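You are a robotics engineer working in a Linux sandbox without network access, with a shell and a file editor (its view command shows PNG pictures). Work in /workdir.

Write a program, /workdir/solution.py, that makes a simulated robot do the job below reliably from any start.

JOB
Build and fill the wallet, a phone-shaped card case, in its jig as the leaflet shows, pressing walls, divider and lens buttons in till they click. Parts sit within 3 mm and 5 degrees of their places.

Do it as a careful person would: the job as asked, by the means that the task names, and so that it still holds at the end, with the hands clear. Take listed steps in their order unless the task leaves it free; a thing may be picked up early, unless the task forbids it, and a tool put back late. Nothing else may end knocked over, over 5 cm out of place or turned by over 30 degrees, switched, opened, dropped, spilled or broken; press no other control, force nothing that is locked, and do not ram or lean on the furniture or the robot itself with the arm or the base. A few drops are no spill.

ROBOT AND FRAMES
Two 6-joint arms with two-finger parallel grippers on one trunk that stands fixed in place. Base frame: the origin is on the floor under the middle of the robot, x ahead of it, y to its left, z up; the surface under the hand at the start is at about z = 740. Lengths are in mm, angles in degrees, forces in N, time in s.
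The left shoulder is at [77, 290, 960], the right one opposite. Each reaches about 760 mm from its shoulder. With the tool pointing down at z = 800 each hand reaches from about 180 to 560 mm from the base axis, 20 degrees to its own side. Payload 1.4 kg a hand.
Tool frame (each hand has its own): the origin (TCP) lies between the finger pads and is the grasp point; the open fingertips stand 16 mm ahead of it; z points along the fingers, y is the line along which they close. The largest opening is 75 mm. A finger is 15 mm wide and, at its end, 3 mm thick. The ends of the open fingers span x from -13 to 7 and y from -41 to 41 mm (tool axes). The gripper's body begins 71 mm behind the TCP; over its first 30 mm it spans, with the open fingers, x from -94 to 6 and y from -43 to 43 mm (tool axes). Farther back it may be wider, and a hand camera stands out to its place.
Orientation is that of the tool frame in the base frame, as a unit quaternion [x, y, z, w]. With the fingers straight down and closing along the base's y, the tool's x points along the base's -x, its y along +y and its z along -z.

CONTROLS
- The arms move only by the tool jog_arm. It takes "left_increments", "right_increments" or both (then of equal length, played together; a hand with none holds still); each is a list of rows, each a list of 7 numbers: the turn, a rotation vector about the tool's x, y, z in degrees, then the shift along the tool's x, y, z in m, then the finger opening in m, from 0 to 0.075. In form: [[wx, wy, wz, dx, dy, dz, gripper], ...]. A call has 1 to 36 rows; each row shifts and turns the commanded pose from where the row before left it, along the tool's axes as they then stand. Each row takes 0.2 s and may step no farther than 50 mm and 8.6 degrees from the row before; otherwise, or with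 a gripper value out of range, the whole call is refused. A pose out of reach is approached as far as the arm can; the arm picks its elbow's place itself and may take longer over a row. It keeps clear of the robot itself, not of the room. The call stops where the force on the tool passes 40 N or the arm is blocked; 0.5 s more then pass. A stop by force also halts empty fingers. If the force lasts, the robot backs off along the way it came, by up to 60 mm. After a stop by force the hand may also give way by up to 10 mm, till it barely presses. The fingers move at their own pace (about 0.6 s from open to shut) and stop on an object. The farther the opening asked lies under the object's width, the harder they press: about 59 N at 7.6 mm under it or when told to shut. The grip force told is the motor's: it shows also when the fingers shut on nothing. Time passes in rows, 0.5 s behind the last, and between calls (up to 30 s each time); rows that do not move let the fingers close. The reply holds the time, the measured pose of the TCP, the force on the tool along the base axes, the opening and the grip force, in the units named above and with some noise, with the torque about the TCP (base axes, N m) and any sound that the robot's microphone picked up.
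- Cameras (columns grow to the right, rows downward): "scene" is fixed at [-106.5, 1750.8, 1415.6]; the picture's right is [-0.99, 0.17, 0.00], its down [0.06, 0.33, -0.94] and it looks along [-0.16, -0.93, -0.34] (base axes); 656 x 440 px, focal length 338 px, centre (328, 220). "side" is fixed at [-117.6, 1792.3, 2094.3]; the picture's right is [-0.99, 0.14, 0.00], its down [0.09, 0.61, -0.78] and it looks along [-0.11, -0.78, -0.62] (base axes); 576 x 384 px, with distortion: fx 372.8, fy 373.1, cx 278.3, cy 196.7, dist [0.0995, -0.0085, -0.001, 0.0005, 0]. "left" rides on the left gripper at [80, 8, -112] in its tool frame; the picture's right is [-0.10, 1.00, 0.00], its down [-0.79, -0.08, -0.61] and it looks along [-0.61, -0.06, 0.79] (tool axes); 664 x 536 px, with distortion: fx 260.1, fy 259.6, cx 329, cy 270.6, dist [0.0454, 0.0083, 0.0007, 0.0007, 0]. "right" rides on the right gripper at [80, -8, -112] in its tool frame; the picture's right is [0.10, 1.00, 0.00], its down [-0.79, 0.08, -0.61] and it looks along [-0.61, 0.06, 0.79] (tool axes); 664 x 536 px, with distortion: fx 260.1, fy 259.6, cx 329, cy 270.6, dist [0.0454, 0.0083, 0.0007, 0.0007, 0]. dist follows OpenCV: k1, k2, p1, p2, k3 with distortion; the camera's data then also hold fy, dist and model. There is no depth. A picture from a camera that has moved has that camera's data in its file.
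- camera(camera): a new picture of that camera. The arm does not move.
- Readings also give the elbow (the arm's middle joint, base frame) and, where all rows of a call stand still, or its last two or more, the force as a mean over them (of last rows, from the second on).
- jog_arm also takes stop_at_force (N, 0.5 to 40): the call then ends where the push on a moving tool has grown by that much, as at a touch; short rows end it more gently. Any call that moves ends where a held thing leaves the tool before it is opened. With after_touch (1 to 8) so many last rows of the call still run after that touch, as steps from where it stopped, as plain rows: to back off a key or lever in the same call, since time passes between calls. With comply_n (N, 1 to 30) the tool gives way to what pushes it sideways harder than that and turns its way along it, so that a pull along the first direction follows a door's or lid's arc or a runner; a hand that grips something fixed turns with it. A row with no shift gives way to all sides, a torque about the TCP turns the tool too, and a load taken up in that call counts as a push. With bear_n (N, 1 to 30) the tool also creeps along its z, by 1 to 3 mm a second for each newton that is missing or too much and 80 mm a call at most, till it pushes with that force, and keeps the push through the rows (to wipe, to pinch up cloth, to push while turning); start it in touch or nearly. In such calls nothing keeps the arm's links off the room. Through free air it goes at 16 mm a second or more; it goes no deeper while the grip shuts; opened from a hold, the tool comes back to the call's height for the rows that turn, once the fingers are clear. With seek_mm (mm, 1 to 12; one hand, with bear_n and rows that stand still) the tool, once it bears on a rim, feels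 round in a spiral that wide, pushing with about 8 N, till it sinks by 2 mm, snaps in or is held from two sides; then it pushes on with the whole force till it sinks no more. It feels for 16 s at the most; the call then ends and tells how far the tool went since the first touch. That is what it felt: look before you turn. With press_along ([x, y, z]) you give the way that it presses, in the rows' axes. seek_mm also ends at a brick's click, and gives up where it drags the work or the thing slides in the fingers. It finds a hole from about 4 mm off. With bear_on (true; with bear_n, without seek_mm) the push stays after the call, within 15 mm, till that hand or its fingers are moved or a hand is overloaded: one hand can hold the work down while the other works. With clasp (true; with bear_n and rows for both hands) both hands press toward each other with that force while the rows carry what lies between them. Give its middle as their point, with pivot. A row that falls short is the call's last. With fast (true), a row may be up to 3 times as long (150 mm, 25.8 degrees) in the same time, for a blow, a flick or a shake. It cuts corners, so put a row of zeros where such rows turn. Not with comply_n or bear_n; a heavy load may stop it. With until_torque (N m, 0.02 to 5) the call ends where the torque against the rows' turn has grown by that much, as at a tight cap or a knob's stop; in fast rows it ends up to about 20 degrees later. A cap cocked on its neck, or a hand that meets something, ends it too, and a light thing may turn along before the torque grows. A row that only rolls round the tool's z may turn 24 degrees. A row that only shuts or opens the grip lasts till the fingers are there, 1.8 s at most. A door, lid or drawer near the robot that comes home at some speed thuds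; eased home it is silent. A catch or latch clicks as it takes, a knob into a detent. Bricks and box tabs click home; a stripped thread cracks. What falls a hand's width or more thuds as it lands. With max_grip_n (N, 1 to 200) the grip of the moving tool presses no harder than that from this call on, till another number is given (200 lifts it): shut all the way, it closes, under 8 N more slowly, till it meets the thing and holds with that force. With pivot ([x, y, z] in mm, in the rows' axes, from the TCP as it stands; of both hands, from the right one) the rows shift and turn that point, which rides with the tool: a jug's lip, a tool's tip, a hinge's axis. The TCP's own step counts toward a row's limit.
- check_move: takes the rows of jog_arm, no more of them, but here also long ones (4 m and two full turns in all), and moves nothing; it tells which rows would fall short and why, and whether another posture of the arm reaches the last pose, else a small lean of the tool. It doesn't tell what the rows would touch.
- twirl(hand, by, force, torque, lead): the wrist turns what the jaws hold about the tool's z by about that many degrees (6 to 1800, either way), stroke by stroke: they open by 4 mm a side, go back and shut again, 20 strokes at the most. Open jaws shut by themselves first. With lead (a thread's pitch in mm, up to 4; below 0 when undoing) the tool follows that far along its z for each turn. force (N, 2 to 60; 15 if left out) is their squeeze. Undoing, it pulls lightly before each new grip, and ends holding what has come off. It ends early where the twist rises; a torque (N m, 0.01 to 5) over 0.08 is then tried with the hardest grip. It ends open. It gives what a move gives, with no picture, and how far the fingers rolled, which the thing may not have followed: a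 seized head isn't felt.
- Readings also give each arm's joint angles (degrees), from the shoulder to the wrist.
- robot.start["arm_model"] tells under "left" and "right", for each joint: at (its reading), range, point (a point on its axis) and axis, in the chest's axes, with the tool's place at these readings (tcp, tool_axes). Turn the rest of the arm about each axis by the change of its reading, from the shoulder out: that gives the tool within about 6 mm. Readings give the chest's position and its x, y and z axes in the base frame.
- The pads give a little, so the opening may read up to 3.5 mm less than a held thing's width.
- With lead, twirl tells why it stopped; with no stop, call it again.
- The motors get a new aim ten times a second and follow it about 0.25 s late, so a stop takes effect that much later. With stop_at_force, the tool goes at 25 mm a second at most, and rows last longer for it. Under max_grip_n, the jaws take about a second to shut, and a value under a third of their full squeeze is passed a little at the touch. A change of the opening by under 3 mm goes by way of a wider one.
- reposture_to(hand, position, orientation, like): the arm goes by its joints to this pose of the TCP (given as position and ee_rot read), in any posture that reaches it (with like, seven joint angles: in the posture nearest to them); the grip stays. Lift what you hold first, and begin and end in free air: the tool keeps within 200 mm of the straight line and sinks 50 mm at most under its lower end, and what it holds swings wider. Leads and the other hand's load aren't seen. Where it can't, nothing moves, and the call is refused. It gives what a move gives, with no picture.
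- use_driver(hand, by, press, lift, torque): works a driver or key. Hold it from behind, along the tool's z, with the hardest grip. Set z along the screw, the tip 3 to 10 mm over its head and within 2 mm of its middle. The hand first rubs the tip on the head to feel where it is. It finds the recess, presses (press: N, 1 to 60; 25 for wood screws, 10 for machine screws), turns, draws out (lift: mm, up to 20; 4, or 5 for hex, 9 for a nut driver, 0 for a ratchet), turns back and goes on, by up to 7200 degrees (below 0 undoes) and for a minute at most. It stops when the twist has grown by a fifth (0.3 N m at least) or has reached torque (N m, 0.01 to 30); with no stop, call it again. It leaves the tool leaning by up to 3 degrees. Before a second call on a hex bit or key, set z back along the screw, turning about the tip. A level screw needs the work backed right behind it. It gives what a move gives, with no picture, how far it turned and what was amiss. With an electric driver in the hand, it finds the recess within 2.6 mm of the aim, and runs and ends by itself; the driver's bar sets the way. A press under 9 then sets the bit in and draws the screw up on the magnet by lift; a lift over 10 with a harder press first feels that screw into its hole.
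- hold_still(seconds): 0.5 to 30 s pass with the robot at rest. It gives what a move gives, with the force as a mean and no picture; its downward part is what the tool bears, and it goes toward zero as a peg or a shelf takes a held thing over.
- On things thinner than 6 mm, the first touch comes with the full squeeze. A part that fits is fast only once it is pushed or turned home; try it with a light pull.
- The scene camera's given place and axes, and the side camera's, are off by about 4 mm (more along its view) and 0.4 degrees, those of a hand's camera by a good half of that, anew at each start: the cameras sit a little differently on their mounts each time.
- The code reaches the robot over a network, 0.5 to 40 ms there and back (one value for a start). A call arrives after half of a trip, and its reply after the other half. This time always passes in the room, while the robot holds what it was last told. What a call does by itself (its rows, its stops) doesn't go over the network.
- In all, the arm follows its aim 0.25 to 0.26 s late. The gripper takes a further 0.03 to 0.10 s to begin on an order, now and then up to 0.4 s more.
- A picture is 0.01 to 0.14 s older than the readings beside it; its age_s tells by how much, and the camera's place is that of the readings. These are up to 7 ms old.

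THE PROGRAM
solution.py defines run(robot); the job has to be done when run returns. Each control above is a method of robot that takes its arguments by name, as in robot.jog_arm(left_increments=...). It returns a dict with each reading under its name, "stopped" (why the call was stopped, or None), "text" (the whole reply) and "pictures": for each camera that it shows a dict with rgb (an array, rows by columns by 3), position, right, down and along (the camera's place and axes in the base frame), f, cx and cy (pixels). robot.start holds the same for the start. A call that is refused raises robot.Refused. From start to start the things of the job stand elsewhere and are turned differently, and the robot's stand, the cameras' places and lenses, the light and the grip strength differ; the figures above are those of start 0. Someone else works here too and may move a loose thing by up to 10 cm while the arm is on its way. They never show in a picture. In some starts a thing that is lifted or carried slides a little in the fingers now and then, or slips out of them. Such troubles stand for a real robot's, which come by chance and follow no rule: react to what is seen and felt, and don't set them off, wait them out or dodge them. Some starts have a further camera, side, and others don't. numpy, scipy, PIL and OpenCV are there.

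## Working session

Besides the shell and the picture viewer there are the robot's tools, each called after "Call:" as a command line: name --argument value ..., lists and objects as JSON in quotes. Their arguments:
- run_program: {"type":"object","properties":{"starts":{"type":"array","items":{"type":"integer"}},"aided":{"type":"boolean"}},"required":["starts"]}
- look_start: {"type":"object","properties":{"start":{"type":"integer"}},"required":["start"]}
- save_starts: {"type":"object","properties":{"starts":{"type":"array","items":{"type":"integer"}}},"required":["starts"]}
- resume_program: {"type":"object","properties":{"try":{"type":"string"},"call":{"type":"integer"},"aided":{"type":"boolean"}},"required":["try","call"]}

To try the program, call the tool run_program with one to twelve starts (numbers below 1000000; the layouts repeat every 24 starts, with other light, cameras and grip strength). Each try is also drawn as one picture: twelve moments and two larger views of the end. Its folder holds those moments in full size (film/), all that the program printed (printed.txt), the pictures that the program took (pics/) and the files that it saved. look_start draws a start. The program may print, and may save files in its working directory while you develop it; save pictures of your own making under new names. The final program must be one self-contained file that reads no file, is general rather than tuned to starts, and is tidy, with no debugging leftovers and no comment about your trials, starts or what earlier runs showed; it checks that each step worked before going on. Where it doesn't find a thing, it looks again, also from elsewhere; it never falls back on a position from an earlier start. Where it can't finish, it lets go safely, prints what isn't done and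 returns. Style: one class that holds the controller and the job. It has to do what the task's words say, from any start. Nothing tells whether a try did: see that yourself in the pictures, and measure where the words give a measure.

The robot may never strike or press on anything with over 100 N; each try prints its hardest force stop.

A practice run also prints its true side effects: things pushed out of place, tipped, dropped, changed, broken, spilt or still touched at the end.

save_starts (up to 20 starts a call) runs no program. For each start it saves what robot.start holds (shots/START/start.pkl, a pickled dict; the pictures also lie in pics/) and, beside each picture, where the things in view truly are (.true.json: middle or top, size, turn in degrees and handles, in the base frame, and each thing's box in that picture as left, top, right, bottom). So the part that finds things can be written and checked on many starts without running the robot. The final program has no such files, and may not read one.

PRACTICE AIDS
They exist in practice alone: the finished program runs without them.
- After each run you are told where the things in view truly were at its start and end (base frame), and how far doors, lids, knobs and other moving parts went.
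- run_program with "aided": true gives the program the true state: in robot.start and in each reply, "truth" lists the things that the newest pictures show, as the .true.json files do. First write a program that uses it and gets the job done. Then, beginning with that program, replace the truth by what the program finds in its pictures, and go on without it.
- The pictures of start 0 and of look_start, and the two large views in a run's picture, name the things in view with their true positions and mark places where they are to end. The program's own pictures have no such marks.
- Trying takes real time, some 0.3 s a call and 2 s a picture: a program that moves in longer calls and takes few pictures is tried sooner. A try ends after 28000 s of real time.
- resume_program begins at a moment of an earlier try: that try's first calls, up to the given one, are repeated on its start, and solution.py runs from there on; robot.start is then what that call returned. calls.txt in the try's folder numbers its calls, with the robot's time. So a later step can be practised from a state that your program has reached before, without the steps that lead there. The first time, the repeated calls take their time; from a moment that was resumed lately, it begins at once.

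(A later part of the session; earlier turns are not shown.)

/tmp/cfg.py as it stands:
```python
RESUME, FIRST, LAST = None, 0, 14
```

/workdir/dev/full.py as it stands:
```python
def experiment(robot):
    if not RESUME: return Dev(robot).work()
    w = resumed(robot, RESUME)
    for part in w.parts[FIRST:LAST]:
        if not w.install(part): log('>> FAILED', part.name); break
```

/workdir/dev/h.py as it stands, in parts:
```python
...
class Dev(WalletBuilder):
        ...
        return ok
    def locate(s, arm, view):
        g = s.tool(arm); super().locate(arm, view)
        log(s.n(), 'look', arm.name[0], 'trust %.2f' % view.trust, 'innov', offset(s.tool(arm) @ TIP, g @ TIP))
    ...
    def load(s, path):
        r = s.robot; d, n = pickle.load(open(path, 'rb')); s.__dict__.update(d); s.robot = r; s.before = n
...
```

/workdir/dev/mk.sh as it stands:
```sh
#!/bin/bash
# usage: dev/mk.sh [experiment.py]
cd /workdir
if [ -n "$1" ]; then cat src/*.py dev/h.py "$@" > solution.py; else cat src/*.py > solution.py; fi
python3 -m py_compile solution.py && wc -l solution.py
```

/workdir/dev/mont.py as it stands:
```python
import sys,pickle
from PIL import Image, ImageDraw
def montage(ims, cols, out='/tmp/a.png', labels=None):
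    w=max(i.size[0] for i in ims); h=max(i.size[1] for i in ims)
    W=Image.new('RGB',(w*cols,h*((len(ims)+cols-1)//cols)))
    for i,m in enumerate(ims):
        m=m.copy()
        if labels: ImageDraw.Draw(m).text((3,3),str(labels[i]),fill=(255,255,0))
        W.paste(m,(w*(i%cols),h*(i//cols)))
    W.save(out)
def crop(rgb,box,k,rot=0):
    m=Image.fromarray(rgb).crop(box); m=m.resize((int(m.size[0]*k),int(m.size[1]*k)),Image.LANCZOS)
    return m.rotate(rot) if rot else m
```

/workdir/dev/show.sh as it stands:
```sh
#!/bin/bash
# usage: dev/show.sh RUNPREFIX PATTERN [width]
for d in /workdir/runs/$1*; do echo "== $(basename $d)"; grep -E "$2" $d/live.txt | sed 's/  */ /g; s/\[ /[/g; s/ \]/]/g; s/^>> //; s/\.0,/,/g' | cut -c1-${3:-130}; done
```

```bash
cd /workdir && cat src/f_find.py src/f_plan.py
```

```text
    # ------------------------------------------------------------ finding the parts

    def identify(self, part, pose, views):
        """The best fit of a part about a pose, over the ways that it may be rolled there."""
        centre, others = (part.shape.lo + part.shape.hi) / 2, self.things(part)
        rolls = {'strip': (0, -30, 30, -90, 90, 180), 'lens': (0, -30, 30)}.get(part.kind, (0,))
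        seeds = [pose @ shift(*centre) @ turn(x=roll) @ shift(*-centre) for roll in rolls]
        seeds += [resting(part.shape, seed, others, {'strip': (0, .4), 'lens': (0, 0)}.get(part.kind, (.6, .4))) for seed in seeds]
        seeds += [part.pose] if part.pose is not None else []
        fits = [fit_shape(part.shape, seed, views, others, (6, 4, 3, 2, 1.5, 1.2, 1.2),
                          stiffness(seed, (4, 4, 3), (8, 8 if part.kind == 'lens' else 5, 5))) for seed in seeds]
        return max(fits, key=lambda fit: fit.share * fit.count ** .25)

    def find(self, part, views, x=(-440, 440), y=(TABLE_EDGE, 230), tries=4):
        """The best fit of a part to what the views show in a region; its merit tells how sure that is."""
        views = [view for view in views if view and view.trust > .4]
        comparisons = [compare(view, self.things(part), self.scenery) for view in views]
        attitudes = {'lens': ((0, 1), (55, .9), (100, .6)), 'end': ((0, 1), (180, .8))}.get(part.kind, ((0, 1),))
        places = sorted([(score * likely, pose) for roll, likely in attitudes for score, pose in
                         search_shape(part.shape, turn(x=roll), comparisons, x, y, (747, 754, 761))], key=lambda place: -place[0])
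        centre, best, tried = (part.shape.lo + part.shape.hi) / 2, Record(merit=0.), []
        taken = [middle(other) for other in self.things(part)[2:] if other.kind == part.kind == 'lens'] + part.not_at
        for score, pose in places:
            spot = apply(pose, centre)
            if len(tried) == tries or score < best.merit:
                break
            if any(norm((spot - other)[:2]) < 11 for other in taken) or any(near(pose, other, 8, 30) for other in tried):
                continue
            tried.append(pose)
            showing = [view for view in views if shows(view, project(view, spot))]
            fit = self.identify(part, pose, sorted(showing, key=lambda view: norm(view.pose[:3, 3] - spot))[:3])
            fit.score, fit.merit = score, score * min(1, fit.share / .7) ** 2
            best = max(best, fit, key=lambda f: f.merit)
        return best

    def survey(self):
        """Views of the whole table from above."""
        if not self.overview:
            self.overview = [self.inspect(np.array((x * side, y, 750.)), 280)
                             for side in (-1, 1) for x, y in ((90, -105), (280, -105), (280, 75), (90, 75))]
        return self.overview

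    def take_stock(self):
        """Finds the leaflet and the parts that lie about, the large ones first."""
        views = [view for view in self.survey() if view and view.trust > .4]
        pose = search_leaflet([compare(view, self.things(), []) for view in views])
        self.scenery = [] if pose is None else [Record(shape=leaflet_shape(), pose=pose)]
        for part in sorted(self.parts, key=lambda part: (part.kind != 'end', -part.shape.hi[0])):
            if part.pose is None:
                fit = self.find(part, views)
                part.pose = fit.pose if fit.merit > .1 else None

    def lose(self, part):
        """Forgets where a part is."""
        part.last_place = part.last_place if part.pose is None else middle(part)
        part.pose, self.overview = None, []
        part.on_stand = part.landmark = part.examined = part.done = False

    def search(self, part):
        """Looks for a part round the place where it was last known, then all over the table."""
        fit, place, part.last_place = Record(merit=0.), part.last_place, None
        if place is not None:
            views = [self.inspect(np.r_[place[:2] + (x, 0), 750], 260) for x in (-60, 60)]
            fit = self.find(part, views, place[0] + (-170, 170), np.maximum(place[1] + (-170, 170), TABLE_EDGE))
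        if fit.merit < .45:
            fit = max(fit, self.find(part, self.survey()), key=lambda f: f.merit)
        part.pose = fit.pose if fit.merit > .05 else None

    def close_ups(self, place, distance=180):
        views = [self.inspect(place, distance)]
        return [view for view in views + [self.inspect(place, distance, unlike=[v for v in views if v])] if view and view.trust > .4]

    def examine(self, part):
        """Makes sure of a loose part's pose from two sides, close up."""
        for attempt in range(6):
            if part.on_stand or part.examined:
                return True
            if part.pose is None:
                self.search(part)
            if part.pose is None:
                self.overview, part.not_at = [], []
                continue
            place, reach = middle(part), np.array((-1, 1)) * (norm(part.shape.hi - part.shape.lo) / 2 + 30)
            fit = self.find(part, self.close_ups(place), place[0] + reach, place[1] + reach)
            if fit.merit > .14:
                part.pose, part.examined, part.not_at = fit.pose, True, []
            else:
                if not part.not_at:
                    self.lose(part)
                part.pose, part.not_at = None, part.not_at + [place]
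        return part.examined

    def confirm(self, part, view):
        """Checks in a new view that a part is where it was, and refines that."""
        free = ((2, 2, .1), (.2, .2, 3)) if part.on_stand else ((2, 2, .5), 1.5)
        fit = self.refit(part, [view], stiffness(frame(R=part.pose[:3, :3] if part.on_stand else np.eye(3)), *free))
        if fit.share < .4:
            self.lose(part)
            return False
        part.pose = fit.pose
        return True

    # ------------------------------------------------------------ choosing how to take a part

    def loose(self, but):
        return [part for part in self.things(but)[2:] if not (part.on_stand or part.done)]

    def crowding(self, part, pose, width, spares, swept=None):
        """What it costs that the hand comes down to this pose, the best opening for it, and the loose parts that are
        in the way of the hand or of the points swept."""
        loose, best = self.loose(part), (np.inf, width + spares[-1], [])
        fixed = [thing for thing in self.things(part) + self.scenery if not any(thing is other for other in loose)]
        for spare in spares:
            points = apply(pose, hand_points(min(width + spare, 75)))
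            fingers, body = points[:-len(BODY_POINTS)], points[-len(BODY_POINTS):]
            fingers = np.vstack([fingers, fingers + (0, 0, 3), fingers + (0, 0, 8)])
            room = min(self.room(fingers, fixed), self.room(body, fixed) - 8)
            if room > -.4:
                fingers = fingers if swept is None else np.vstack([fingers, swept])
                blockers = [other for other in loose
                            if clearance(other.shape, apply(inv(other.pose), np.vstack([fingers, body])), 3).min() < 2.5]
                cost = 4 * max(0, 1 - room / 2) ** 2 + 12 * len(blockers) + (spares[0] - spare) / 4
                best = min(best, (cost, min(width + spare, 75), blockers), key=lambda choice: choice[0])
        return best

    def swept(self, part, pose):
        """Points in the space that a part needs to rise from a pose."""
        points = apply(pose, part.shape.points)
        inner = (points + points.mean(0)) / 2
        return np.vstack([p + (0, 0, z) for p in (points, inner, (points + inner) / 2) for z in (3, 7, 12)])

    def takings(self, part, arm, grasp):
        """The poses in which the arm could take the part with this grasp, cheapest first."""
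        found = []
        for spin, (twist, cost) in itertools.product(spins(part), twists(part)):
            pose = part.pose @ spin @ grasp.grip @ twist @ grasp.hand
            cost += awkward(pose)
            if cost < 6 + min([c for c, _ in found], default=20):
                found.append((cost + self.strain(arm, pose), pose))
        return sorted([f for f in found if f[0] < np.inf], key=lambda f: f[0])[:4]

    def puttings(self, part, arm, grasp, goals):
        """The goals at which the arm could put the part with this grasp, cheapest first."""
        found = []
        for goal in (goal @ spin for goal in goals for spin in spins(part)):
            cost = awkward(goal @ inv(grasp.hold))
            if cost < np.inf:
                found.append((cost + self.strain(arm, goal @ inv(grasp.hold)), goal))
        return sorted([f for f in found if f[0] < np.inf], key=lambda f: f[0])[:4]

    def best_taking(self, part, grasp, takings):
        best = Record(cost=np.inf)
        for cost, pose in takings:
            if cost < best.cost:
                more, opening, blockers = self.crowding(part, pose, grasp.width, (13, 7), self.swept(part, part.pose))
                if cost + more < best.cost:
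                    best = Record(cost=cost + more, pose=pose, opening=opening, blockers=blockers)
        return best

    def best_putting(self, part, grasp, puttings):
        best, handling = Record(cost=np.inf), HANDLING[part.kind]
        for cost, goal in puttings:
            if cost < best.cost:
                drop = handling.lead + 1.2 if handling.flat else 0
                more, opening, blockers = self.crowding(part, shift(z=drop) @ goal @ inv(grasp.hold), grasp.width,
                                                        (9, 5, 2.6), self.swept(part, goal))
                if cost + more < best.cost:
                    best = Record(cost=cost + more, goal=goal, opening=opening, blockers=blockers)
        return best

    def plan(self, part, goals):
        """The best way for one arm to take a part and put it at one of the goals."""
        options = []
        for arm, grasp in itertools.product(self.arms, grasps(part)):
            puttings = self.puttings(part, arm, grasp, goals)
            takings = puttings and self.takings(part, arm, grasp)
            if takings:
                options.append((grasp.cost + takings[0][0] + puttings[0][0], arm, grasp, takings, puttings))
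        best = Record(cost=np.inf)
        for least, arm, grasp, takings, puttings in sorted(options, key=lambda option: option[0])[:80]:
            if least < best.cost:
                take, put = self.best_taking(part, grasp, takings), self.best_putting(part, grasp, puttings)
                if grasp.cost + take.cost + put.cost < best.cost:
                    best = Record(cost=grasp.cost + take.cost + put.cost, arm=arm, grasp=grasp, take=take, put=put, second=None)
        return best

    def meeting(self, arm, first, second):
        """The cost and the pose of the part at which an arm can best pass it from its grasp to the other arm's."""
        hands = [inv(grasp.hold) for grasp in (first, second)]
        giver, taker = (apply(hand, hand_points(grasp.width + 14)) for hand, grasp in zip(hands, (first, second)))
        n = len(BODY_POINTS)
        if apart(giver, taker) < 9 or min(apart(giver[-n:], taker), apart(giver, taker[-n:])) < 24:
            return np.inf, None
        up, across = -unit(hands[0][:3, 2] + hands[1][:3, 2]), unit(hands[1][:3, 2] - hands[0][:3, 2]) * arm.side
        level = frame(R=np.array([np.cross(across, up), across, up])) @ shift(*-(hands[0] @ TIP)[:3, 3])
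        options = []
        for x, angle, tilt in itertools.product((350, 420), (-40, -20, 0, 20, 40), (-20, 0, 20)):
            pose = inv(self.board_pose()) @ shift(x, 0, 830) @ turn(y=-tilt) @ turn(z=angle) @ level
            options.append((self.strain(arm, pose @ hands[0]) + self.strain(self.other(arm), pose @ hands[1])
                            + (angle / 40) ** 2 + (tilt / 20) ** 2, pose))
        return min(options, key=lambda option: option[0])

    def plan_hand_over(self, part, goals):
        """The best way for one arm to take a part and for the other to take it over and put it at one of the goals."""
        best = Record(cost=np.inf)
        for arm in self.arms if part.kind == 'strip' else ():
            lists = []
            for hand, choose, poses in ((arm, self.best_taking, self.takings), (self.other(arm), self.best_putting, self.puttings)):
                found = [(g, poses(part, hand, g, *[goals] * (hand is not arm))) for g in grasps(part)]
                found = sorted([(g, p) for g, p in found if p], key=lambda f: f[0].cost + f[1][0][0])[:30]
                lists.append([(g, choose(part, g, p)) for g, p in found])
            pairs = [(first.cost + take.cost + second.cost + put.cost + 6, first, take, second, put)
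                     for (first, take), (second, put) in itertools.product(*lists)]
            for cost, first, take, second, put in sorted(pairs, key=lambda pair: pair[0]):
                if cost + 1 >= best.cost:
                    break
                for spin in spins(part):
                    turned = Record(**{**vars(second), 'grip': spin @ second.grip, 'hold': second.hold @ inv(spin)})
                    more, pose = self.meeting(arm, first, turned)
                    if cost + more < best.cost:
                        best = Record(cost=cost + more, arm=arm, grasp=first, take=take, second=turned, meeting=pose,
                                      put=Record(**{**vars(put), 'goal': put.goal @ inv(spin)}))
        return best

    def plan_to_seat(self, part):
        way = self.plan(part, [seat_of(part)])
        return way if way.cost < 25 else min(way, self.plan_hand_over(part, [seat_of(part)]), key=lambda w: w.cost)

    def spots(self, part):
        """Free, level places near both arms where a part could be set down, some for each way that it may be turned."""
        pitch, grid = 3., level_grid((-330, 330), (-240, 130), 3., BOARD_Z)
        ground = heights(grid.reshape(-1, 3), self.things(part) + self.scenery).reshape(grid.shape[:2]).astype(np.float32)
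        base = apply(self.board_pose(), grid)
        level = (cv2.morphologyEx(ground, cv2.MORPH_GRADIENT, np.ones((3, 3))) < .5) & (ground < BOARD_Z + .5)
        level &= (base[..., 0] > 215) & ((np.abs(grid[..., 0]) > 100) | (np.abs(grid[..., 1]) > 55))
        free = cv2.distanceTransform(np.pad(level, 1).astype(np.uint8), cv2.DIST_L2, 3)[1:-1, 1:-1] * pitch
        order = np.argsort(norm(base[..., :2] - (370, 0)).ravel() - 4 * np.minimum(free, 25).ravel())
        order = order[free.ravel()[order] > 8][::3]
        attitudes = [np.eye(4), turn(x=90)] if part.kind in ('strip', 'lens') and lean(part.pose) > 50 else [np.eye(4)]
        found = []
        for attitude, angle in itertools.product(attitudes, range(0, 360, 30)):
            pose, taken = turn(z=angle) @ attitude @ shift(*-(part.shape.lo + part.shape.hi) / 2), []
            outline = apply(pose, part.shape.points[::3])[:, :2]
            for place in grid.reshape(-1, 3)[order]:
                i, j = np.clip(((outline + place[:2] - grid[0, 0, :2]) / pitch).round().astype(int), 0, (219, 123)).T
                if free[j, i].min() > 8 and all(norm(place - other) > 90 for other in taken):
                    taken.append(place)
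                    found.append(resting(part.shape, shift(*place) @ pose, [self.board], (.5 * (part.kind == 'end'), 0)))
                if len(taken) == 2:
                    break
        return found

    def plan_parking(self, part):
        """The best way to set a part down elsewhere so that it can go on to its seat from there."""
        spots, here, best = self.spots(part), (part.pose, part.on_stand), Record(cost=np.inf)
        for _ in range(10):
            way = self.plan(part, spots)
            if way.cost >= best.cost:
                break
            spots = [spot for spot in spots if not any(near(spot @ spin, way.put.goal, 60, 10) for spin in spins(part))]
            part.pose, part.on_stand = way.put.goal, False
            onward = self.plan_to_seat(part).cost
            part.pose, part.on_stand = here
            way.cost += min(onward, 60)
            best = min(best, way, key=lambda w: w.cost)
            if onward < 25:
                break
        return best
```

```bash
cd /workdir && cat src/g_job.py
```

```text
    # ------------------------------------------------------------ touching down

    def descent(self, arm, hold):
        """How a frame on the tool moves for each mm that the shoulder alone lifts it, and the joint angles for that mm."""
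        d = self.jacobian(arm, hold[:3, 3])[:, 1]
        return d / d[2], np.eye(6)[1] / d[2]

    def height(self, arm, hold, goal):
        return (self.tool(arm) @ hold)[2, 3] - goal[2, 3]

    def landing(self, arm, hold, goal):
        """How far a frame on the tool would be off a goal (in its axes) if the shoulder alone lowered it to that height."""
        pose = nudge(self.tool(arm) @ hold, -self.height(arm, hold, goal) * self.descent(arm, hold)[0])
        return offset(inv(goal) @ pose, np.eye(4))

    def land(self, arm, hold, goal, within, newtons):
        """Lines a frame on the tool up over a goal, lowers it there and presses. With only the shoulder moving, the
        other joints stay stuck and the tool keeps its course. Gives the aim that lifts it again."""
        within, point = np.r_[within[:2], 1, 1.5, 1.5, within[2]], hold[:3, 3]
        self.converge(arm, lambda: np.abs(self.landing(arm, hold, goal) / within).max() + 9 * (self.height(arm, hold, goal) > 8),
                      lambda: nudge(goal, 4 * self.descent(arm, hold)[0]) @ inv(hold), point, 12)
        above, height, lift = arm.aim, self.height(arm, hold, goal), self.descent(arm, hold)[1]
        start = above - np.sign(lift) * FRICTION
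        low, press = start - height * lift, self.push(arm, newtons, point)
        self.jog(arm, [start, start - height / 2 * lift, low, low + press / 2, low + press])
        for _ in range(4):
            if self.height(arm, hold, goal) > (.5 if newtons else 1.5) and arm.aim_known:
                self.jog(arm, [arm.aim - 1.6 * lift] * 2)
        return above + np.sign(lift) * (FRICTION + .3)

    def unload(self, arm):
        self.jog(arm, [arm.q + arm.lag] * 2)

    def rise(self, arm, mm=25):
        self.glide(arm, shift(z=mm) @ self.tool(arm), 5)

    # ------------------------------------------------------------ taking and putting

    def holding(self, arm, width):
        return width - 4 < arm.gap < width + 4 and arm.gap > 1.2

    def close_on(self, arm, part, grasp):
        """Shuts the fingers on a part, slowly. They centre and square it; the rest of its pose stays as it was."""
        self.set_opening(arm, 0, max_grip_n=6)
        for _ in range(4):
            if arm.gap > grasp.width + .5:
                self.set_opening(arm, 0)
        d = offset(inv(self.tool(arm)) @ part.pose @ grasp.grip, grasp.hold @ grasp.grip)
        self.set_opening(arm, 0, max_grip_n=HANDLING[part.kind].grip)
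        part.landmark = part.on_stand = part.examined = False
        self.overview = []
        if not self.holding(arm, grasp.width):
            return False
        arm.held, arm.grasp = part, grasp
        arm.hold = nudge(grasp.hold @ grasp.grip, d * (1, 0, 1, 0, 1, 0)) @ inv(grasp.grip)
        return True

    def respin(self, part, grasp, pose):
        """Of a part's equal poses, takes the one that this grasp at this tool pose means."""
        part.pose = min((part.pose @ spin for spin in spins(part)), key=lambda T: norm(offset(T, pose @ grasp.hold)[3:]))

    def take(self, part, way):
        """Picks a part up. False where it isn't where it was seen or the fingers miss it."""
        arm, grasp, flat = way.arm, way.grasp, HANDLING[part.kind].flat
        self.respin(part, grasp, way.take.pose)
        relative, arm.opening = inv(part.pose) @ way.take.pose, way.take.opening
        self.rest(self.other(arm))
        if not self.travel(arm, shift(z=18) @ way.take.pose):
            return False
        part.landmark = False
        if not self.confirm(part, self.look(arm)):
            return False
        part.landmark, pose, across = True, part.pose @ relative, (way.take.opening - grasp.width) / 5
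        self.glide(arm, shift(z=4) @ pose, 5)
        self.look(arm)
        if flat and not part.on_stand:
            tips = grasp.hold @ grasp.grip
            self.land(arm, tips, shift(z=-.3) @ pose @ tips, (1.5, across, 2), 2)
        else:
            self.settle(arm, pose, np.r_[np.abs(pose[:2, :2]) @ (1.5, across), .5 if flat else .8, 2, 2, 2])
        if near(self.tool(arm) @ TIP, pose @ TIP, 4.5, 6) and self.close_on(arm, part, grasp):
            self.rise(arm, 22)
            return self.measure(arm)
        part.landmark = part.examined = False
        self.let_go(arm, way.take.opening)
        return False

    def let_go(self, arm, opening):
        """Opens the fingers and rises."""
        part, arm.held = arm.held, None
        self.set_opening(arm, max(opening, arm.gap + 3.1))
        self.rise(arm)

    def still_held(self, arm):
        if not self.holding(arm, arm.grasp.width):
            part, arm.held = arm.held, None
            self.lose(part)
            self.set_opening(arm, 20)
        return arm.held is not None

    def measure(self, arm, watched=False):
        """Finds how the part lies in the fingers, if watched with the other hand's camera too. False if it is gone."""
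        part, views = arm.held, []
        if not self.still_held(arm):
            return False
        if watched:
            sights = [unit(self.tool(arm)[:3, 1] * side + (0, 0, .9)) for side in (-1, 1)]
            views = [self.inspect(middle(part), 230, [self.other(arm)], sights)]
        views = [view for view in views if view and view.trust > .4] + [self.look(arm)]
        axes, depth = frame(R=self.tool(arm)[:3, :3]), len(views) > 1
        belief = stiffness(axes, (1.5, .4, 1.5 if depth else .15), (.7, 3 if depth else .4, .7))
        fit = self.refit(part, views, belief, (4, 3, 2, 1.5, 1.2, 1.2))
        if fit.share < .5:
            fit = max([fit] + self.slipped(arm, views), key=lambda f: f.share - .1 * (f is not fit))
        if not self.still_held(arm):
            return False
        if fit.share > .4:
            part.pose, arm.hold = fit.pose, inv(self.tool(arm)) @ fit.pose
        return True

    def slipped(self, arm, views):
        """Fits of the held part from poses to which it may have slid or swung between the pads."""
        part, tool = arm.held, self.tool(arm)
        belief = stiffness(frame(R=tool[:3, :3]), (4, .6, 3), (1.5, 6, 1.5))
        seeds = [tool @ TIP @ shift(x, 0, z) @ turn(y=swing) @ inv(TIP) @ arm.hold
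                 for x, z, swing in itertools.product((-6, 0, 6), (0, 4), (-20, -8, 0, 8, 20))]
        return [fit_shape(part.shape, seed, views, self.things(part), (6, 4, 3, 2, 1.5, 1.2, 1.2), belief) for seed in seeds]

    def hand_over(self, way):
        """Passes the held part to the other hand. Gives the arm that holds it in the end, if any."""
        giver, taker, grasp = way.arm, self.other(way.arm), way.second
        part, taker.opening = giver.held, grasp.width + 14
        self.travel(giver, way.meeting @ inv(giver.hold))
        if not self.measure(giver):
            return None
        self.travel(taker, part.pose @ inv(grasp.hold) @ shift(z=-70))
        for back in (30, 0):
            views = [self.look(giver), self.look(taker)]
            fit = self.refit(part, views, stiffness(frame(R=self.tool(giver)[:3, :3]), (2, .7, 2), (1, 3, 1)))
            if fit.share < .4 or not self.still_held(giver):
                self.rest(taker)
                return giver if giver.held else None
            part.pose, giver.hold = fit.pose, inv(self.tool(giver)) @ fit.pose
            self.glide(taker, part.pose @ inv(grasp.hold) @ shift(z=-back), 6)
        self.look(taker)
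        self.settle(taker, part.pose @ inv(grasp.hold), np.array((1.2, 1.2, 1.2, 2, 2, 2)))
        giver.held = None
        if not self.close_on(taker, part, grasp):
            giver.held, taker.opening = part, grasp.width + 14
            giver, taker = taker, giver
        self.set_opening(giver, giver.gap + 14)
        self.glide(giver, self.tool(giver) @ shift(z=-60))
        self.rest(giver)
        return taker

    def fingers_below(self, arm):
        """How far the fingers reach below the held part's underside."""
        return max(0, -apply(inv(arm.hold), hand_points(arm.gap))[:, 2].min())

    def put(self, arm, put):
        """Puts the held part in its seat. False where it doesn't go in; it is then still held, unless it was lost."""
        part, handling, clicks = arm.held, HANDLING[arm.held.kind], self.clicks
        spin = inv(seat_of(part)) @ put.goal
        self.travel(arm, shift(z=handling.lead + 12) @ put.goal @ inv(arm.hold))
        for attempt in range(len(SEARCH)):
            if not (self.measure(arm, not handling.flat) if attempt % 3 == 0 else self.still_held(arm)):
                return False
            goal, aside = seat_of(part) @ spin, SEARCH[attempt] if handling.clicks or part.kind == 'insert' else (0, 0)
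            lead = handling.lead + (self.fingers_below(arm) if handling.flat and handling.push else 0)
            above = self.land(arm, arm.hold, goal @ shift(*aside, lead), handling.aim, handling.push)
            self.look(arm)
            miss = misplaced(part, goal)
            if handling.clicks:
                if self.clicks > clicks or (np.abs(miss[:2]).max() < 1.2 and miss[2] < lead - .4):
                    self.jog(arm, [arm.aim + self.push(arm, newtons, arm.hold[:3, 3]) for newtons in (2, 4, 6, 6)])
                good = part.clicked = self.clicks > clicks
            elif part.kind == 'insert':
                good = np.abs(miss[:2]).max() < 2 and miss[2] < lead - 1
            else:
                good = (np.abs(miss[[0, 1, 5]]) < (1 + attempt / 6) * handling.aim).all()
            if good and self.still_held(arm):
                if not handling.flat:
                    self.unload(arm)
                self.let_go(arm, put.opening)
                part.pose = goal
                return True
            self.jog(arm, [above] * 2)
        self.rise(arm, 15)
        return False

    def set_down(self, arm, put):
        """Sets the held part down on a free spot."""
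        part = arm.held
        self.travel(arm, shift(z=14) @ put.goal @ inv(arm.hold))
        if self.measure(arm):
            self.land(arm, arm.hold, shift(z=self.fingers_below(arm)) @ put.goal, (3, 3, 5), 1)
            self.unload(arm)
            self.let_go(arm, put.opening)
            part.pose = put.goal

    def lay_aside(self, arm):
        """Sets the held part down wherever that is easiest."""
        part, grasp = arm.held, Record(hold=arm.hold, width=arm.grasp.width)
        put = self.best_putting(part, grasp, self.puttings(part, arm, grasp, self.spots(part)))
        if put.cost < np.inf:
            self.set_down(arm, put)
        else:
            self.let_go(arm, arm.gap + 10)

    def rub(self, part, newtons, strokes):
        """Presses on a part with shut fingertips and draws them by each of the strokes (x, y)."""
        top = part.pose @ shift(0, 0, part.shape.hi[2]) @ (shift(56, 0, 0) if part.kind == 'cover' else np.eye(4))
        if part.kind == 'end':
            top = part.pose @ shift(0, 0, WALL_HEIGHT)
        options = []
        for arm, angle, tilt in itertools.product(self.arms, range(0, 360, 30), (0, -15, 15, 30)):
            pose = shift(*top[:3, 3]) @ turn(z=angle) @ leaning(tilt)
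            cost = awkward(pose) + self.strain(arm, pose) + np.abs(self.joints(arm, pose) - arm.q).max() / 40
            options.append((cost, arm, pose, inv(leaning(tilt))))
        _, arm, pose, tips = min(options, key=lambda option: option[0])
        arm.opening = 0.
        self.rest(self.other(arm))
        self.travel(arm, shift(z=10) @ pose)
        self.look(arm)
        self.land(arm, tips, pose @ tips, (1.5, 1.5, 5), newtons)
        pressing, to_joints = arm.aim, np.linalg.inv(self.jacobian(arm, tips[:3, 3]))
        for stroke in strokes:
            move = to_joints @ np.r_[stroke, 0, 0, 0, 0]
            drag = np.degrees(unit(np.array(stroke)) @ self.jacobian(arm, tips[:3, 3])[:2]) * .8 * newtons / 1000 / SPRING
            self.jog(arm, [pressing + share * (move + drag + np.tanh(move / .05) * FRICTION) for share in (.5, .75, 1, 1)])
        self.unload(arm)
        self.rise(arm)

    # ------------------------------------------------------------ the job

    def seated(self, part):
        """Checks by sight that a part sits in its seat."""
        part.landmark, seat = False, seat_of(part)
        fit = self.refit(part, self.close_ups(middle(part), 160), stiffness(part.pose, (2, 2, 1), 4))
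        if fit.share < .4:
            self.lose(part)
            return False
        part.pose = fit.pose
        (mm, degrees), miss = HANDLING[part.kind].fit, misplaced(part, seat)
        part.done = part.landmark = norm(miss[:3]) < mm and norm(miss[3:]) < degrees and part.clicked == HANDLING[part.kind].clicks
        if part.done and part.kind in ('insert', 'cover'):
            part.pose = seat @ shift(*miss[:2]) @ turn(z=miss[5])
        return part.done

    def ease_in(self, part):
        """Works a part that lies close to its seat into it."""
        miss = (seat_of(part)[:3, :3] @ misplaced(part, seat_of(part))[:3])[:2]
        if HANDLING[part.kind].clicks:
            clicks = self.clicks
            self.rub(part, 10, [])
            part.clicked |= self.clicks > clicks
        elif part.kind in ('card', 'cover'):
            self.rub(part, 2.5, [-miss])
        else:
            self.rub(part, 2, [-miss - unit(miss), (2, 0), (0, 2), (-2, 0), (0, -2)])

    def park(self, part):
        if self.examine(part):
            way = self.plan_parking(part)
            if way.cost < np.inf and self.take(part, way):
                self.set_down(way.arm, way.put)

    def install(self, part):
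        for attempt in range(10):
            if not self.examine(part):
                return False
            way = self.plan_to_seat(part)
            if way.cost == np.inf:
                self.park(part)
            elif way.take.blockers + way.put.blockers:
                self.park((way.take.blockers + way.put.blockers)[0])
            elif self.take(part, way):
                arm = self.hand_over(way) if way.second else way.arm
                if arm and (arm is not way.arm) == bool(way.second) and self.put(arm, way.put):
                    for _ in range(3):
                        if self.seated(part):
                            return True
                        if part.pose is not None:
                            self.ease_in(part)
                    if part.clicked:
                        return False
                elif arm and arm.held:
                    self.lay_aside(arm)
        return False

    def prepare(self):
        if not all(self.find_board(arm) for arm in self.arms):
            return False
        for arm in self.arms:
            self.calibrate(arm)
        self.take_stock()
        return True

    def work(self):
        if not self.prepare():
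            print('Not done: the parts board was not found.')
            return
        for part in self.parts:
            if not self.install(part):
                break
        for arm in self.arms:
            self.rest(arm)
        missing = [part.name for part in self.parts if not part.done]
        print('Not done: ' + ', '.join(missing) if missing else 'The wallet is built and filled.')
```

```bash
cd /workdir && sed -i 's/def locate(s, arm, view):/def locate(s, arm, view, *a):/; s/super().locate(arm, view)$/super().locate(arm, view, *a)/' dev/h.py && grep -n "locate" dev/h.py && dev/mk.sh dev/full.py /tmp/cfg.py && python3 -m pyflakes solution.py 2>/dev/null | head; ls runs | tail -5; df -h /workdir | tail -1
```

```text
28:    def locate(s, arm, view, *a):
29:        g = s.tool(arm); super().locate(arm, view, *a)
1913 solution.py
019_start7
019_start8
019_start9
020_start3
020_start7
/dev/vda        252G  2.4G   79G   3% /
```

Call:
run_program --starts '[3,7]' --aided true

```text
start 3: the program ran to its end; ended at 459 s after 252 calls; force stops 0; side effects: none; picture: runs/021_start3/film.png
truly, at the start (base frame, mm): sim pocket insert middle [459.0, -45.0, 759.0], turned 0.0 degrees; red sim card middle [287.0, 10.0, 756.0], turned -90.0 degrees; green sim card middle [287.0, -45.0, 756.0], turned -90.0 degrees; orange eject pin middle [287.0, -103.0, 757.0], turned -90.0 degrees; yellow travel card middle [283.0, -295.0, 756.0], turned -90.0 degrees; purple travel card middle [363.0, -295.0, 756.0], turned -90.0 degrees; blue wallet cover middle [455.0, -248.0, 761.0], turned -90.0 degrees; long wall strip middle [229.0, 49.0, 751.0], turned -175.0 degrees; long wall strip middle [407.0, 278.0, 751.0], turned -54.0 degrees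; white end wall middle [465.0, 31.0, 753.0], turned -130.0 degrees; grey end wall middle [229.0, -92.0, 748.0], turned -51.0 degrees; divider strip middle [479.0, 261.0, 753.0], turned 159.0 degrees; black lens button middle [217.0, -207.0, 745.0], turned 160.0 degrees; black lens button middle [347.0, -410.0, 745.0], turned -74.0 degrees; slotted wallet back middle [375.0, -45.0, 751.0], turned -90.0 degrees; wallet parts board middle [375.0, -45.0, 748.0], turned -90.0 degrees
truly, at the end (base frame, mm): sim pocket insert middle [376.0, -98.0, 754.0], turned -90.0 degrees; red sim card middle [397.0, -99.0, 758.0], turned -92.0 degrees; green sim card middle [385.0, -100.0, 757.0], turned -94.0 degrees; orange eject pin middle [356.0, -97.0, 757.0], turned -90.0 degrees; yellow travel card middle [283.0, -295.0, 756.0], turned -90.0 degrees; purple travel card middle [363.0, -295.0, 756.0], turned -90.0 degrees; blue wallet cover middle [455.0, -248.0, 761.0], turned -90.0 degrees; long wall strip middle [229.0, 49.0, 751.0], turned -175.0 degrees; long wall strip middle [407.0, 278.0, 751.0], turned -54.0 degrees; white end wall middle [465.0, 31.0, 753.0], turned -130.0 degrees; grey end wall middle [229.0, -92.0, 748.0], turned -51.0 degrees; divider strip middle [375.0, -75.0, 755.0], turned 90.0 degrees; black lens button middle [217.0, -207.0, 745.0], turned 160.0 degrees; black lens button middle [347.0, -410.0, 745.0], turned -74.0 degrees; wallet parts board middle [375.0, -45.0, 748.0], turned -90.0 degrees; slotted wallet back middle [375.0, -44.0, 751.0], turned -90.0 degrees
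Not done: divider, far long wall, near long wall, grey end wall, white end wall, yellow card, purple card, cover, far lens, near lens
calls 252 real 557 s in calls 455 s

start 7: the program ran to its end; ended at 520 s after 277 calls; force stops 0; side effects: none; picture: runs/021_start7/film.png
truly, at the start (base frame, mm): sim pocket insert middle [559.0, -45.0, 759.0], turned 0.0 degrees; red sim card middle [387.0, 10.0, 756.0], turned -90.0 degrees; green sim card middle [387.0, -45.0, 756.0], turned -90.0 degrees; orange eject pin middle [387.0, -103.0, 757.0], turned -90.0 degrees; yellow travel card middle [383.0, -295.0, 756.0], turned -90.0 degrees; purple travel card middle [463.0, -295.0, 756.0], turned -90.0 degrees; blue wallet cover middle [555.0, -248.0, 761.0], turned -90.0 degrees; long wall strip middle [487.0, 46.0, 756.0], turned -170.0 degrees; long wall strip middle [363.0, 57.0, 753.0], turned -171.0 degrees; white end wall middle [533.0, 245.0, 753.0], turned 94.0 degrees; grey end wall middle [468.0, 156.0, 757.0], turned -118.0 degrees; divider strip middle [443.0, 261.0, 753.0], turned -90.0 degrees; black lens button middle [637.0, -338.0, 745.0], turned -137.0 degrees; black lens button middle [398.0, 101.0, 754.0], turned 147.0 degrees; slotted wallet back middle [475.0, -45.0, 751.0], turned -90.0 degrees; wallet parts board middle [475.0, -45.0, 748.0], turned -90.0 degrees
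truly, at the end (base frame, mm): sim pocket insert middle [474.0, -99.0, 754.0], turned -90.0 degrees; red sim card middle [491.0, -98.0, 756.0], turned -91.0 degrees; green sim card middle [387.0, -45.0, 756.0], turned -90.0 degrees; orange eject pin middle [387.0, -103.0, 757.0], turned -90.0 degrees; yellow travel card middle [383.0, -295.0, 756.0], turned -90.0 degrees; purple travel card middle [463.0, -295.0, 756.0], turned -90.0 degrees; blue wallet cover middle [555.0, -248.0, 761.0], turned -90.0 degrees; long wall strip middle [487.0, 46.0, 756.0], turned -170.0 degrees; long wall strip middle [363.0, 57.0, 753.0], turned -171.0 degrees; white end wall middle [533.0, 245.0, 753.0], turned 94.0 degrees; grey end wall middle [468.0, 156.0, 757.0], turned -117.0 degrees; divider strip middle [443.0, 261.0, 753.0], turned -90.0 degrees; black lens button middle [637.0, -338.0, 745.0], turned -137.0 degrees; black lens button middle [398.0, 101.0, 754.0], turned 147.0 degrees; wallet parts board middle [475.0, -45.0, 748.0], turned -90.0 degrees; slotted wallet back middle [474.0, -45.0, 751.0], turned -90.0 degrees
Not done: red sim, green sim, eject pin, divider, far long wall, near long wall, grey end wall, white end wall, yellow card, purple card, cover, far lens, near lens
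calls 277 real 637 s in calls 510 s
```

```bash
cd /workdir && dev/show.sh 021 '^>>' 170
```

```text
== 021_start3
calib 13 0.9117647058823529 [0.32 2.53 0.44 0.14 -0.07 -0.16]
calib 18 1.0 [-3.63 1.63 -0.97 -0.12 -0.08 -0.01]
find 36 grey end wall 8 0.90/0.87 lean 9 [47. -146. 748.] ([229, -92, 748.0], -51, 10)
find 36 white end wall 8 0.80/0.87 lean 6 [-75. 90. 753.] ([465, 31, 753.0], -130, 6)
find 36 far long wall 8 0.85/0.89 lean 8 [-94. -146. 751.] ([229, 49, 751.0], -175, 8)
find 36 near long wall 8 0.83/0.92 lean 8 [-323. 31. 752.] ([407, 278, 751.0], -54, 8)
find 36 divider 8 0.86/0.96 lean 3 [-306. 104. 754.] ([479, 261, 753.0], 159, 0)
find 36 far lens 8 0.93/0.89 lean 4 [365. -28. 745.] ([217, -207, 745.0], 160, 0)
find 36 near lens 8 0.88/0.78 lean 4 [163. -158. 745.] ([217, -207, 745.0], 160, 0)
TAKE 36 insert right cost 5.7 open 49 45 grip [0. 0. 3.3] tilt 8 
measure 47 True False changed [-0.26 -0. -0.02 1.08 0.13 -0.09]
took 47 True gap 35.4 [-1.56 -0. -0.18 1.08 -0.01 -0.09]
measure 51 True True changed [-0.05 0.03 0.15 0.76 -0.15 0.07]
land 51 57 Fz 2.3 clicks 0
at [0.84 -0.64 -2.19 -0.27 -0.29 -0.1]
SEATED 66 insert True [0.19 0.15 0. 0. 0. -0.07] ([375, -99, 754.0], -90, 0) clock 160.4
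TAKE 66 red sim right cost 6.4 open 28 24 grip [0. 0. -1.] tilt 8 
measure 76 True False changed [-0.03 -0.1 -0. -0.06 -0.01 0.03]
took 76 True gap 14.0 [-0.93 -0.1 0.26 -0.06 -0.39 0.03]
measure 78 True False changed [-0.32 -0.01 -0. -0.02 -0.01 -0.05]
land 78 84 Fz 1.8 clicks 0
at [0.03 0.56 0.4 -0.13 -0.11 -0.14]
SEATED 91 red sim True [0.56 0.24 0.45 -1.9 0.4 0.06] ([392, -98, 756.0], -90, 0) clock 197.0
TAKE 91 green sim right cost 6.1 open 38 34 grip [0. 0.5 -1.] tilt 0 
measure 101 True False changed [-3.15 -0.15 5.65 -0.18 -13.1 0.42]
took 101 True gap 24.1 [-3.4 -0.15 5.34 -0.18 -12.85 0.42]
measure 103 True False changed [0.49 -0.02 0.01 0.04 0.01 -0.06]
land 103 107 Fz 1.6 clicks 0
at [-0.81 0.87 -0.52 0.42 -0.09 0.]
land 109 115 Fz 0.0 clicks 0
at [-1.14 1.94 0.48 0.52 0.18 0.12]
land 117 127 Fz 0.8 clicks 0
at [-0.47 0.74 -0.8 0.24 0.19 -0.02]
SEATED 134 green sim True [-0.66 -0.99 0.56 -1.94 1.05 0.2] ([372, -97, 757.0], -90, 6) clock 261.2
TAKE 134 eject pin right cost 5.3 open 23 19 grip [0. 0. -0.5] tilt 8 
measure 145 True False changed [-0.1 -0.25 0. -0.05 -0.01 -0.31]
took 145 True gap 9.2 [1.05 -0.25 0.08 -0.05 -0.09 -0.31]
measure 147 True False changed [0. 0. 0. 0. 0. 0.]
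land 147 163 Fz 3.5 clicks 0
at [-0.64 0.57 0.54 0.06 0.05 -0.09]
SEATED 170 eject pin True [-0.05 0.69 -0.6 0.78 -0.64 -0.41] ([356, -98, 757.0], -90, 0) clock 316.4
find 175 divider 2 0.82/0.90 lean 3 [-307. 104. 754.] ([479, 261, 753.0], 159, 0)
TAKE 175 divider left cost 9.5 open 17 13 grip [8. 0. 4.] tilt 15 
took 187 False gap 17.0 
find 191 divider 2 0.82/0.96 lean 3 [-306. 104. 753.] ([479, 261, 753.0], 159, 0)
TAKE 191 divider left cost 9.3 open 17 13 grip [8. 0. 4.] tilt 15 
measure 202 True False changed [0.13 0.04 0. 0.08 -0.01 0.14]
took 202 True gap 2.7 [-0.07 0.04 0.54 0.08 0.14 0.14]
measure 206 True True changed [0.25 -0.15 -0.57 -0.18 0.05 -0.05]
land 206 211 Fz 2.2 clicks 1
at [-0.03 0.02 -2.49 0.23 -0.08 -0.03]
SEATED 221 divider False [0.1 -1.71 0.08 -12.91 -0.85 -0.63] ([375, -75, 755.0], 90, 0) clock 407.8
RUB 221 divider 10 []
land 223 226 Fz 11.1 clicks 1
SEATED 232 divider False [0.06 -1.67 -0.16 -13.59 -0.5 -0.46] ([375, -75, 755.0], 90, 0) clock 424.0
RUB 232 divider 10 []
land 234 237 Fz 12.9 clicks 1
SEATED 243 divider False [0.05 -1.64 -0.32 -13.88 -0.25 -0.29] ([375, -75, 755.0], 90, 0) clock 441.8
RUB 243 divider 10 []
land 245 249 Fz 11.3 clicks 1
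== 021_start7
calib 13 1.0 [3.11 2.43 -2.22 0.02 -0.11 0.02]
calib 18 0.8529411764705882 [2.19 -0.28 1.43 0.06 -0.02 -0.12]
find 36 grey end wall 8 0.79/0.72 lean 10 [-201. -7. 756.] ([468, 156, 757.0], -118, 11)
find 36 white end wall 8 0.90/0.74 lean 7 [-290. 57. 754.] ([533, 245, 753.0], 94, 6)
find 36 far long wall 8 0.91/0.70 lean 3 [-102. -112. 753.] ([363, 57, 753.0], -171, 4)
find 36 near long wall 8 0.84/0.71 lean 3 [-91. 12. 756.] ([487, 46, 756.0], -170, 3)
find 36 divider 8 1.00/0.93 lean 2 [-306. -32. 754.] ([443, 261, 753.0], -90, 0)
find 36 far lens 8 0.98/0.76 lean 2 [293. 163. 744.] ([637, -338, 745.0], -137, 0)
find 36 near lens 8 0.89/0.66 lean 5 [-146. -77. 754.] ([398, 101, 754.0], 147, 0)
TAKE 36 insert right cost 13.3 open 49 45 grip [0. 0. 3.3] tilt 30 
took 51 False gap 48.6 
find 56 insert 2 0.62/0.72 lean 20 [-1. 71. 758.] ([546, -45, 758.0], -1, 22)
TAKE 56 insert right cost 10.2 open 43 45 grip [0. 0. 3.3] tilt 8 
measure 69 True False changed [-0.24 0.08 0.02 0.65 0.18 -0.43]
took 69 True gap 35.4 [0.86 0.08 -0.39 0.65 0.39 -0.42]
measure 73 True True changed [-0.54 0.01 0.79 0.71 -0.53 -0.04]
land 73 76 Fz 2.5 clicks 0
at [0.12 -0.53 -2.38 -0.23 0.05 -0.18]
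SEATED 85 insert True [0.23 -0.45 0. 0. 0. -0.31] ([474, -99, 754.0], -90, 0) clock 205.2
TAKE 85 red sim right cost 7.9 open 28 24 grip [0. 0. -1.] tilt 8 
measure 95 True False changed [0.28 -0.07 -0. -0.05 -0.03 0.03]
took 95 True gap 14.1 [0.67 -0.07 0.14 -0.05 -0.01 0.03]
measure 97 True False changed [-0.09 0.1 0. 0.02 0.01 0.02]
land 97 104 Fz 2.3 clicks 0
at [-1.28 0.29 0.15 0.03 0.07 0.2]
land 106 110 Fz 1.5 clicks 0
at [-0.18 0.61 0.12 0.31 0.16 0.05]
SEATED 117 red sim False [0.15 0.46 0.53 -4.29 1.9 0.23] ([492, -97, 756.0], -90, 0) clock 249.3
RUB 117 red sim 2 [array([-0.47, -1.4]), (2, 0), (0, 2), (-2, 0), (0, -2)]
land 119 122 Fz 3.4 clicks 0
SEATED 133 red sim False [-0. -0.58 0.4 -4.01 3.81 0.72] ([490, -97, 756.0], -90, 0) clock 278.5
RUB 133 red sim 2 [array([0.02, 1.58]), (2, 0), (0, 2), (-2, 0), (0, -2)]
land 135 138 Fz 3.4 clicks 0
SEATED 149 red sim False [-0.68 -0.59 0.46 -4.32 4.58 -0.2] ([490, -97, 756.0], -90, 0) clock 309.2
RUB 149 red sim 2 [array([1.44, 1.24]), (2, 0), (0, 2), (-2, 0), (0, -2)]
land 151 154 Fz 2.6 clicks 0
find 165 red sim 2 0.83/0.62 lean 3 [52. 16. 756.] ([491, -96, 756.0], -90, 0)
TAKE 165 red sim right cost 7.6 open 28 24 grip [0. 0. 0.1] tilt 8 
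LOSE 167 red sim
took 167 False gap 27.9 
find 171 red sim 2 0.80/0.84 lean 5 [52. 16. 756.] ([491, -96, 756.0], -90, 0)
find 175 red sim 2 0.87/0.86 lean 6 [52. 16. 756.] ([491, -96, 756.0], -90, 0)
TAKE 175 red sim right cost 9.0 open 28 24 grip [0. 0. 0.1] tilt 8 
land 179 184 Fz 3.2 clicks 0
took 192 False gap 27.6 
find 196 red sim 2 0.90/0.57 lean 2 [53. 16. 756.] ([491, -97, 756.0], -90, 0)
TAKE 196 red sim right cost 9.6 open 28 24 grip [0. 0. 0.1] tilt 8 
land 200 203 Fz 2.0 clicks 0
took 211 False gap 27.9 
find 215 red sim 2 0.89/0.60 lean 2 [53. 17. 756.] ([492, -97, 756.0], -91, 0)
TAKE 215 red sim right cost 9.4 open 28 24 grip [0. 0. 0.1] tilt 8 
LOSE 217 red sim
took 217 False gap 27.9 
find 221 red sim 2 0.81/0.80 lean 4 [53. 17. 756.] ([492, -97, 756.0], -91, 0)
find 225 red sim 2 0.87/0.56 lean 2 [53. 17. 756.] ([492, -97, 756.0], -91, 0)
TAKE 225 red sim right cost 10.2 open 28 24 grip [0. 0. 0.1] tilt 8 
LOSE 227 red sim
took 227 False gap 27.6 
find 231 red sim 2 0.80/0.78 lean 6 [53. 17. 756.] ([492, -97, 756.0], -91, 0)
find 235 red sim 2 0.86/0.57 lean 2 [53. 17. 756.] ([492, -97, 756.0], -91, 0)
TAKE 235 red sim right cost 9.8 open 28 24 grip [0. 0. 0.1] tilt 8 
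land 239 242 Fz 2.9 clicks 0
took 250 False gap 27.9 
find 254 red sim 2 0.87/0.66 lean 2 [53. 16. 756.] ([491, -98, 756.0], -91, 0)
TAKE 254 red sim right cost 7.3 open 28 24 grip [0. 0. 0.1] tilt 8 
LOSE 256 red sim
took 256 False gap 27.9 
find 260 red sim 2 0.82/0.73 lean 2 [53. 16. 756.] ([491, -98, 756.0], -91, 0)
find 264 red sim 2 0.86/0.53 lean 1 [53. 16. 756.] ([491, -98, 756.0], -91, 0)
TAKE 264 red sim right cost 7.7 open 28 24 grip [0. 0. 0.1] tilt 8 
LOSE 266 red sim
took 266 False gap 27.6 
find 270 red sim 2 0.80/0.81 lean 4 [53. 16. 755.] ([491, -98, 756.0], -91, 0)
find 274 red sim 2 0.85/0.65 lean 2 [53. 16. 756.] ([491, -98, 756.0], -91, 0)
TAKE 274 red sim right cost 7.5 open 28 24 grip [0. 0. 0.1] tilt 8 
LOSE 276 red sim
took 276 False gap 28.2 
```

```bash
cd /workdir && cat dev/fits.py; ls runs/021_start3 runs/021_start3/fits | tr '\n' ' ' | cut -c1-1500; python3 - <<'E'
import pickle
st,c=pickle.load(open('runs/021_start3/calls.pkl','rb'))
t=[x[2]['truth'] for x in c if x[2].get('truth')][-1]
for a in t: print(a)
E
```

```text
import sys,glob,os
exec(open('/workdir/dev/mont.py').read())
d=sys.argv[1] if sys.argv[1].startswith('/') else glob.glob(f'/workdir/runs/{sys.argv[1]}*')[0]+'/fits'
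fs=sorted(glob.glob(d+'/*.jpg'),key=lambda f:[int(x) for x in os.path.basename(f)[:-4].split('_')])
if len(sys.argv)>2:
    keep=set()
    for t in sys.argv[2].split(','):
        a=[int(x) for x in t.split('-')]; keep|=set(range(a[0],a[-1]+1))
    fs=[f for f in fs if int(os.path.basename(f)[:4]) in keep]
montage([Image.open(f) for f in fs[:16]],min(4,len(fs))); print(len(fs))
runs/021_start3: calls.pkl calls.txt film film.png fits k0.pkl k1.pkl k2.pkl k3.pkl k4.pkl live.txt log.txt pics printed.txt solution.py  runs/021_start3/fits: 0036_37.jpg 0036_38.jpg 0036_39.jpg 0036_40.jpg 0036_41.jpg 0036_42.jpg 0036_43.jpg 0039_48.jpg 0047_58.jpg 0051_65.jpg 0066_85.jpg 0068_91.jpg 0076_101.jpg 0078_106.jpg 0091_124.jpg 0093_130.jpg 0101_140.jpg 0103_145.jpg 0134_187.jpg 0136_193.jpg 0145_204.jpg 0147_209.jpg 0170_237.jpg 0175_245.jpg 0177_249.jpg 0191_266.jpg 0193_270.jpg 0202_281.jpg 0206_288.jpg 0221_308.jpg 0232_324.jpg 0243_340.jpg 
{'name': 'sim pocket insert', 'centre': [376.0, -98.0, 754.0], 'size': [36.0, 58.0, 6.0], 'yaw': -90.0, 'tilt': 0, 'foot_top_z': [751.0, 757.0]}
{'name': 'red sim card', 'centre': [397.0, -99.0, 758.0], 'size': [25.0, 15.0, 1.0], 'yaw': -92.0, 'tilt': 175, 'foot_top_z': [757.0, 759.0]}
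{'name': 'green sim card', 'centre': [385.0, -100.0, 757.0], 'size': [25.0, 15.0, 1.0], 'yaw': -94.0, 'tilt': 0, 'foot_top_z': [757.0, 758.0]}
{'name': 'orange eject pin', 'centre': [356.0, -97.0, 757.0], 'size': [26.0, 10.0, 2.0], 'yaw': -90.0, 'tilt': 0, 'foot_top_z': [755.0, 758.0]}
{'name': 'yellow travel card', 'centre': [283.0, -295.0, 756.0], 'size': [86.0, 54.0, 1.0], 'yaw': -90.0, 'tilt': 0, 'foot_top_z': [756.0, 757.0]}
{'name': 'purple travel card', 'centre': [363.0, -295.0, 756.0], 'size': [86.0, 54.0, 1.0], 'yaw': -90.0, 'tilt': 0, 'foot_top_z': [756.0, 757.0]}
{'name': 'blue wallet cover', 'centre': [455.0, -248.0, 761.0], 'size': [162.0, 76.0, 10.0], 'yaw': -90.0, 'tilt': 0, 'foot_top_z': [756.0, 766.0]}
{'name': 'long wall strip', 'centre': [229.0, 49.0, 751.0], 'size': [109.0, 4.0, 10.0], 'yaw': -175.0, 'tilt': 8, 'foot_top_z': [738.0, 764.0]}
{'name': 'long wall strip', 'centre': [407.0, 278.0, 751.0], 'size': [109.0, 4.0, 10.0], 'yaw': -54.0, 'tilt': 8, 'foot_top_z': [738.0, 764.0]}
{'name': 'white end wall', 'centre': [465.0, 31.0, 753.0], 'size': [24.0, 73.0, 10.0], 'yaw': -130.0, 'tilt': 6, 'foot_top_z': [747.0, 760.0]}
{'name': 'grey end wall', 'centre': [229.0, -92.0, 748.0], 'size': [24.0, 73.0, 10.0], 'yaw': -51.0, 'tilt': 10, 'foot_top_z': [737.0, 759.0]}
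{'name': 'divider strip', 'centre': [375.0, -75.0, 755.0], 'size': [4.0, 63.0, 8.0], 'yaw': 90.0, 'tilt': 0, 'foot_top_z': [751.0, 759.0]}
{'name': 'wallet parts board', 'centre': [375.0, -45.0, 748.0], 'size': [620.0, 250.0, 16.0], 'yaw': -90.0, 'tilt': 0, 'foot_top_z': [740.0, 756.0]}
{'name': 'slotted wallet back', 'centre': [375.0, -44.0, 751.0], 'size': [162.0, 76.0, 4.0], 'yaw': -90.0, 'tilt': 0, 'foot_top_z': [749.0, 753.0]}
```

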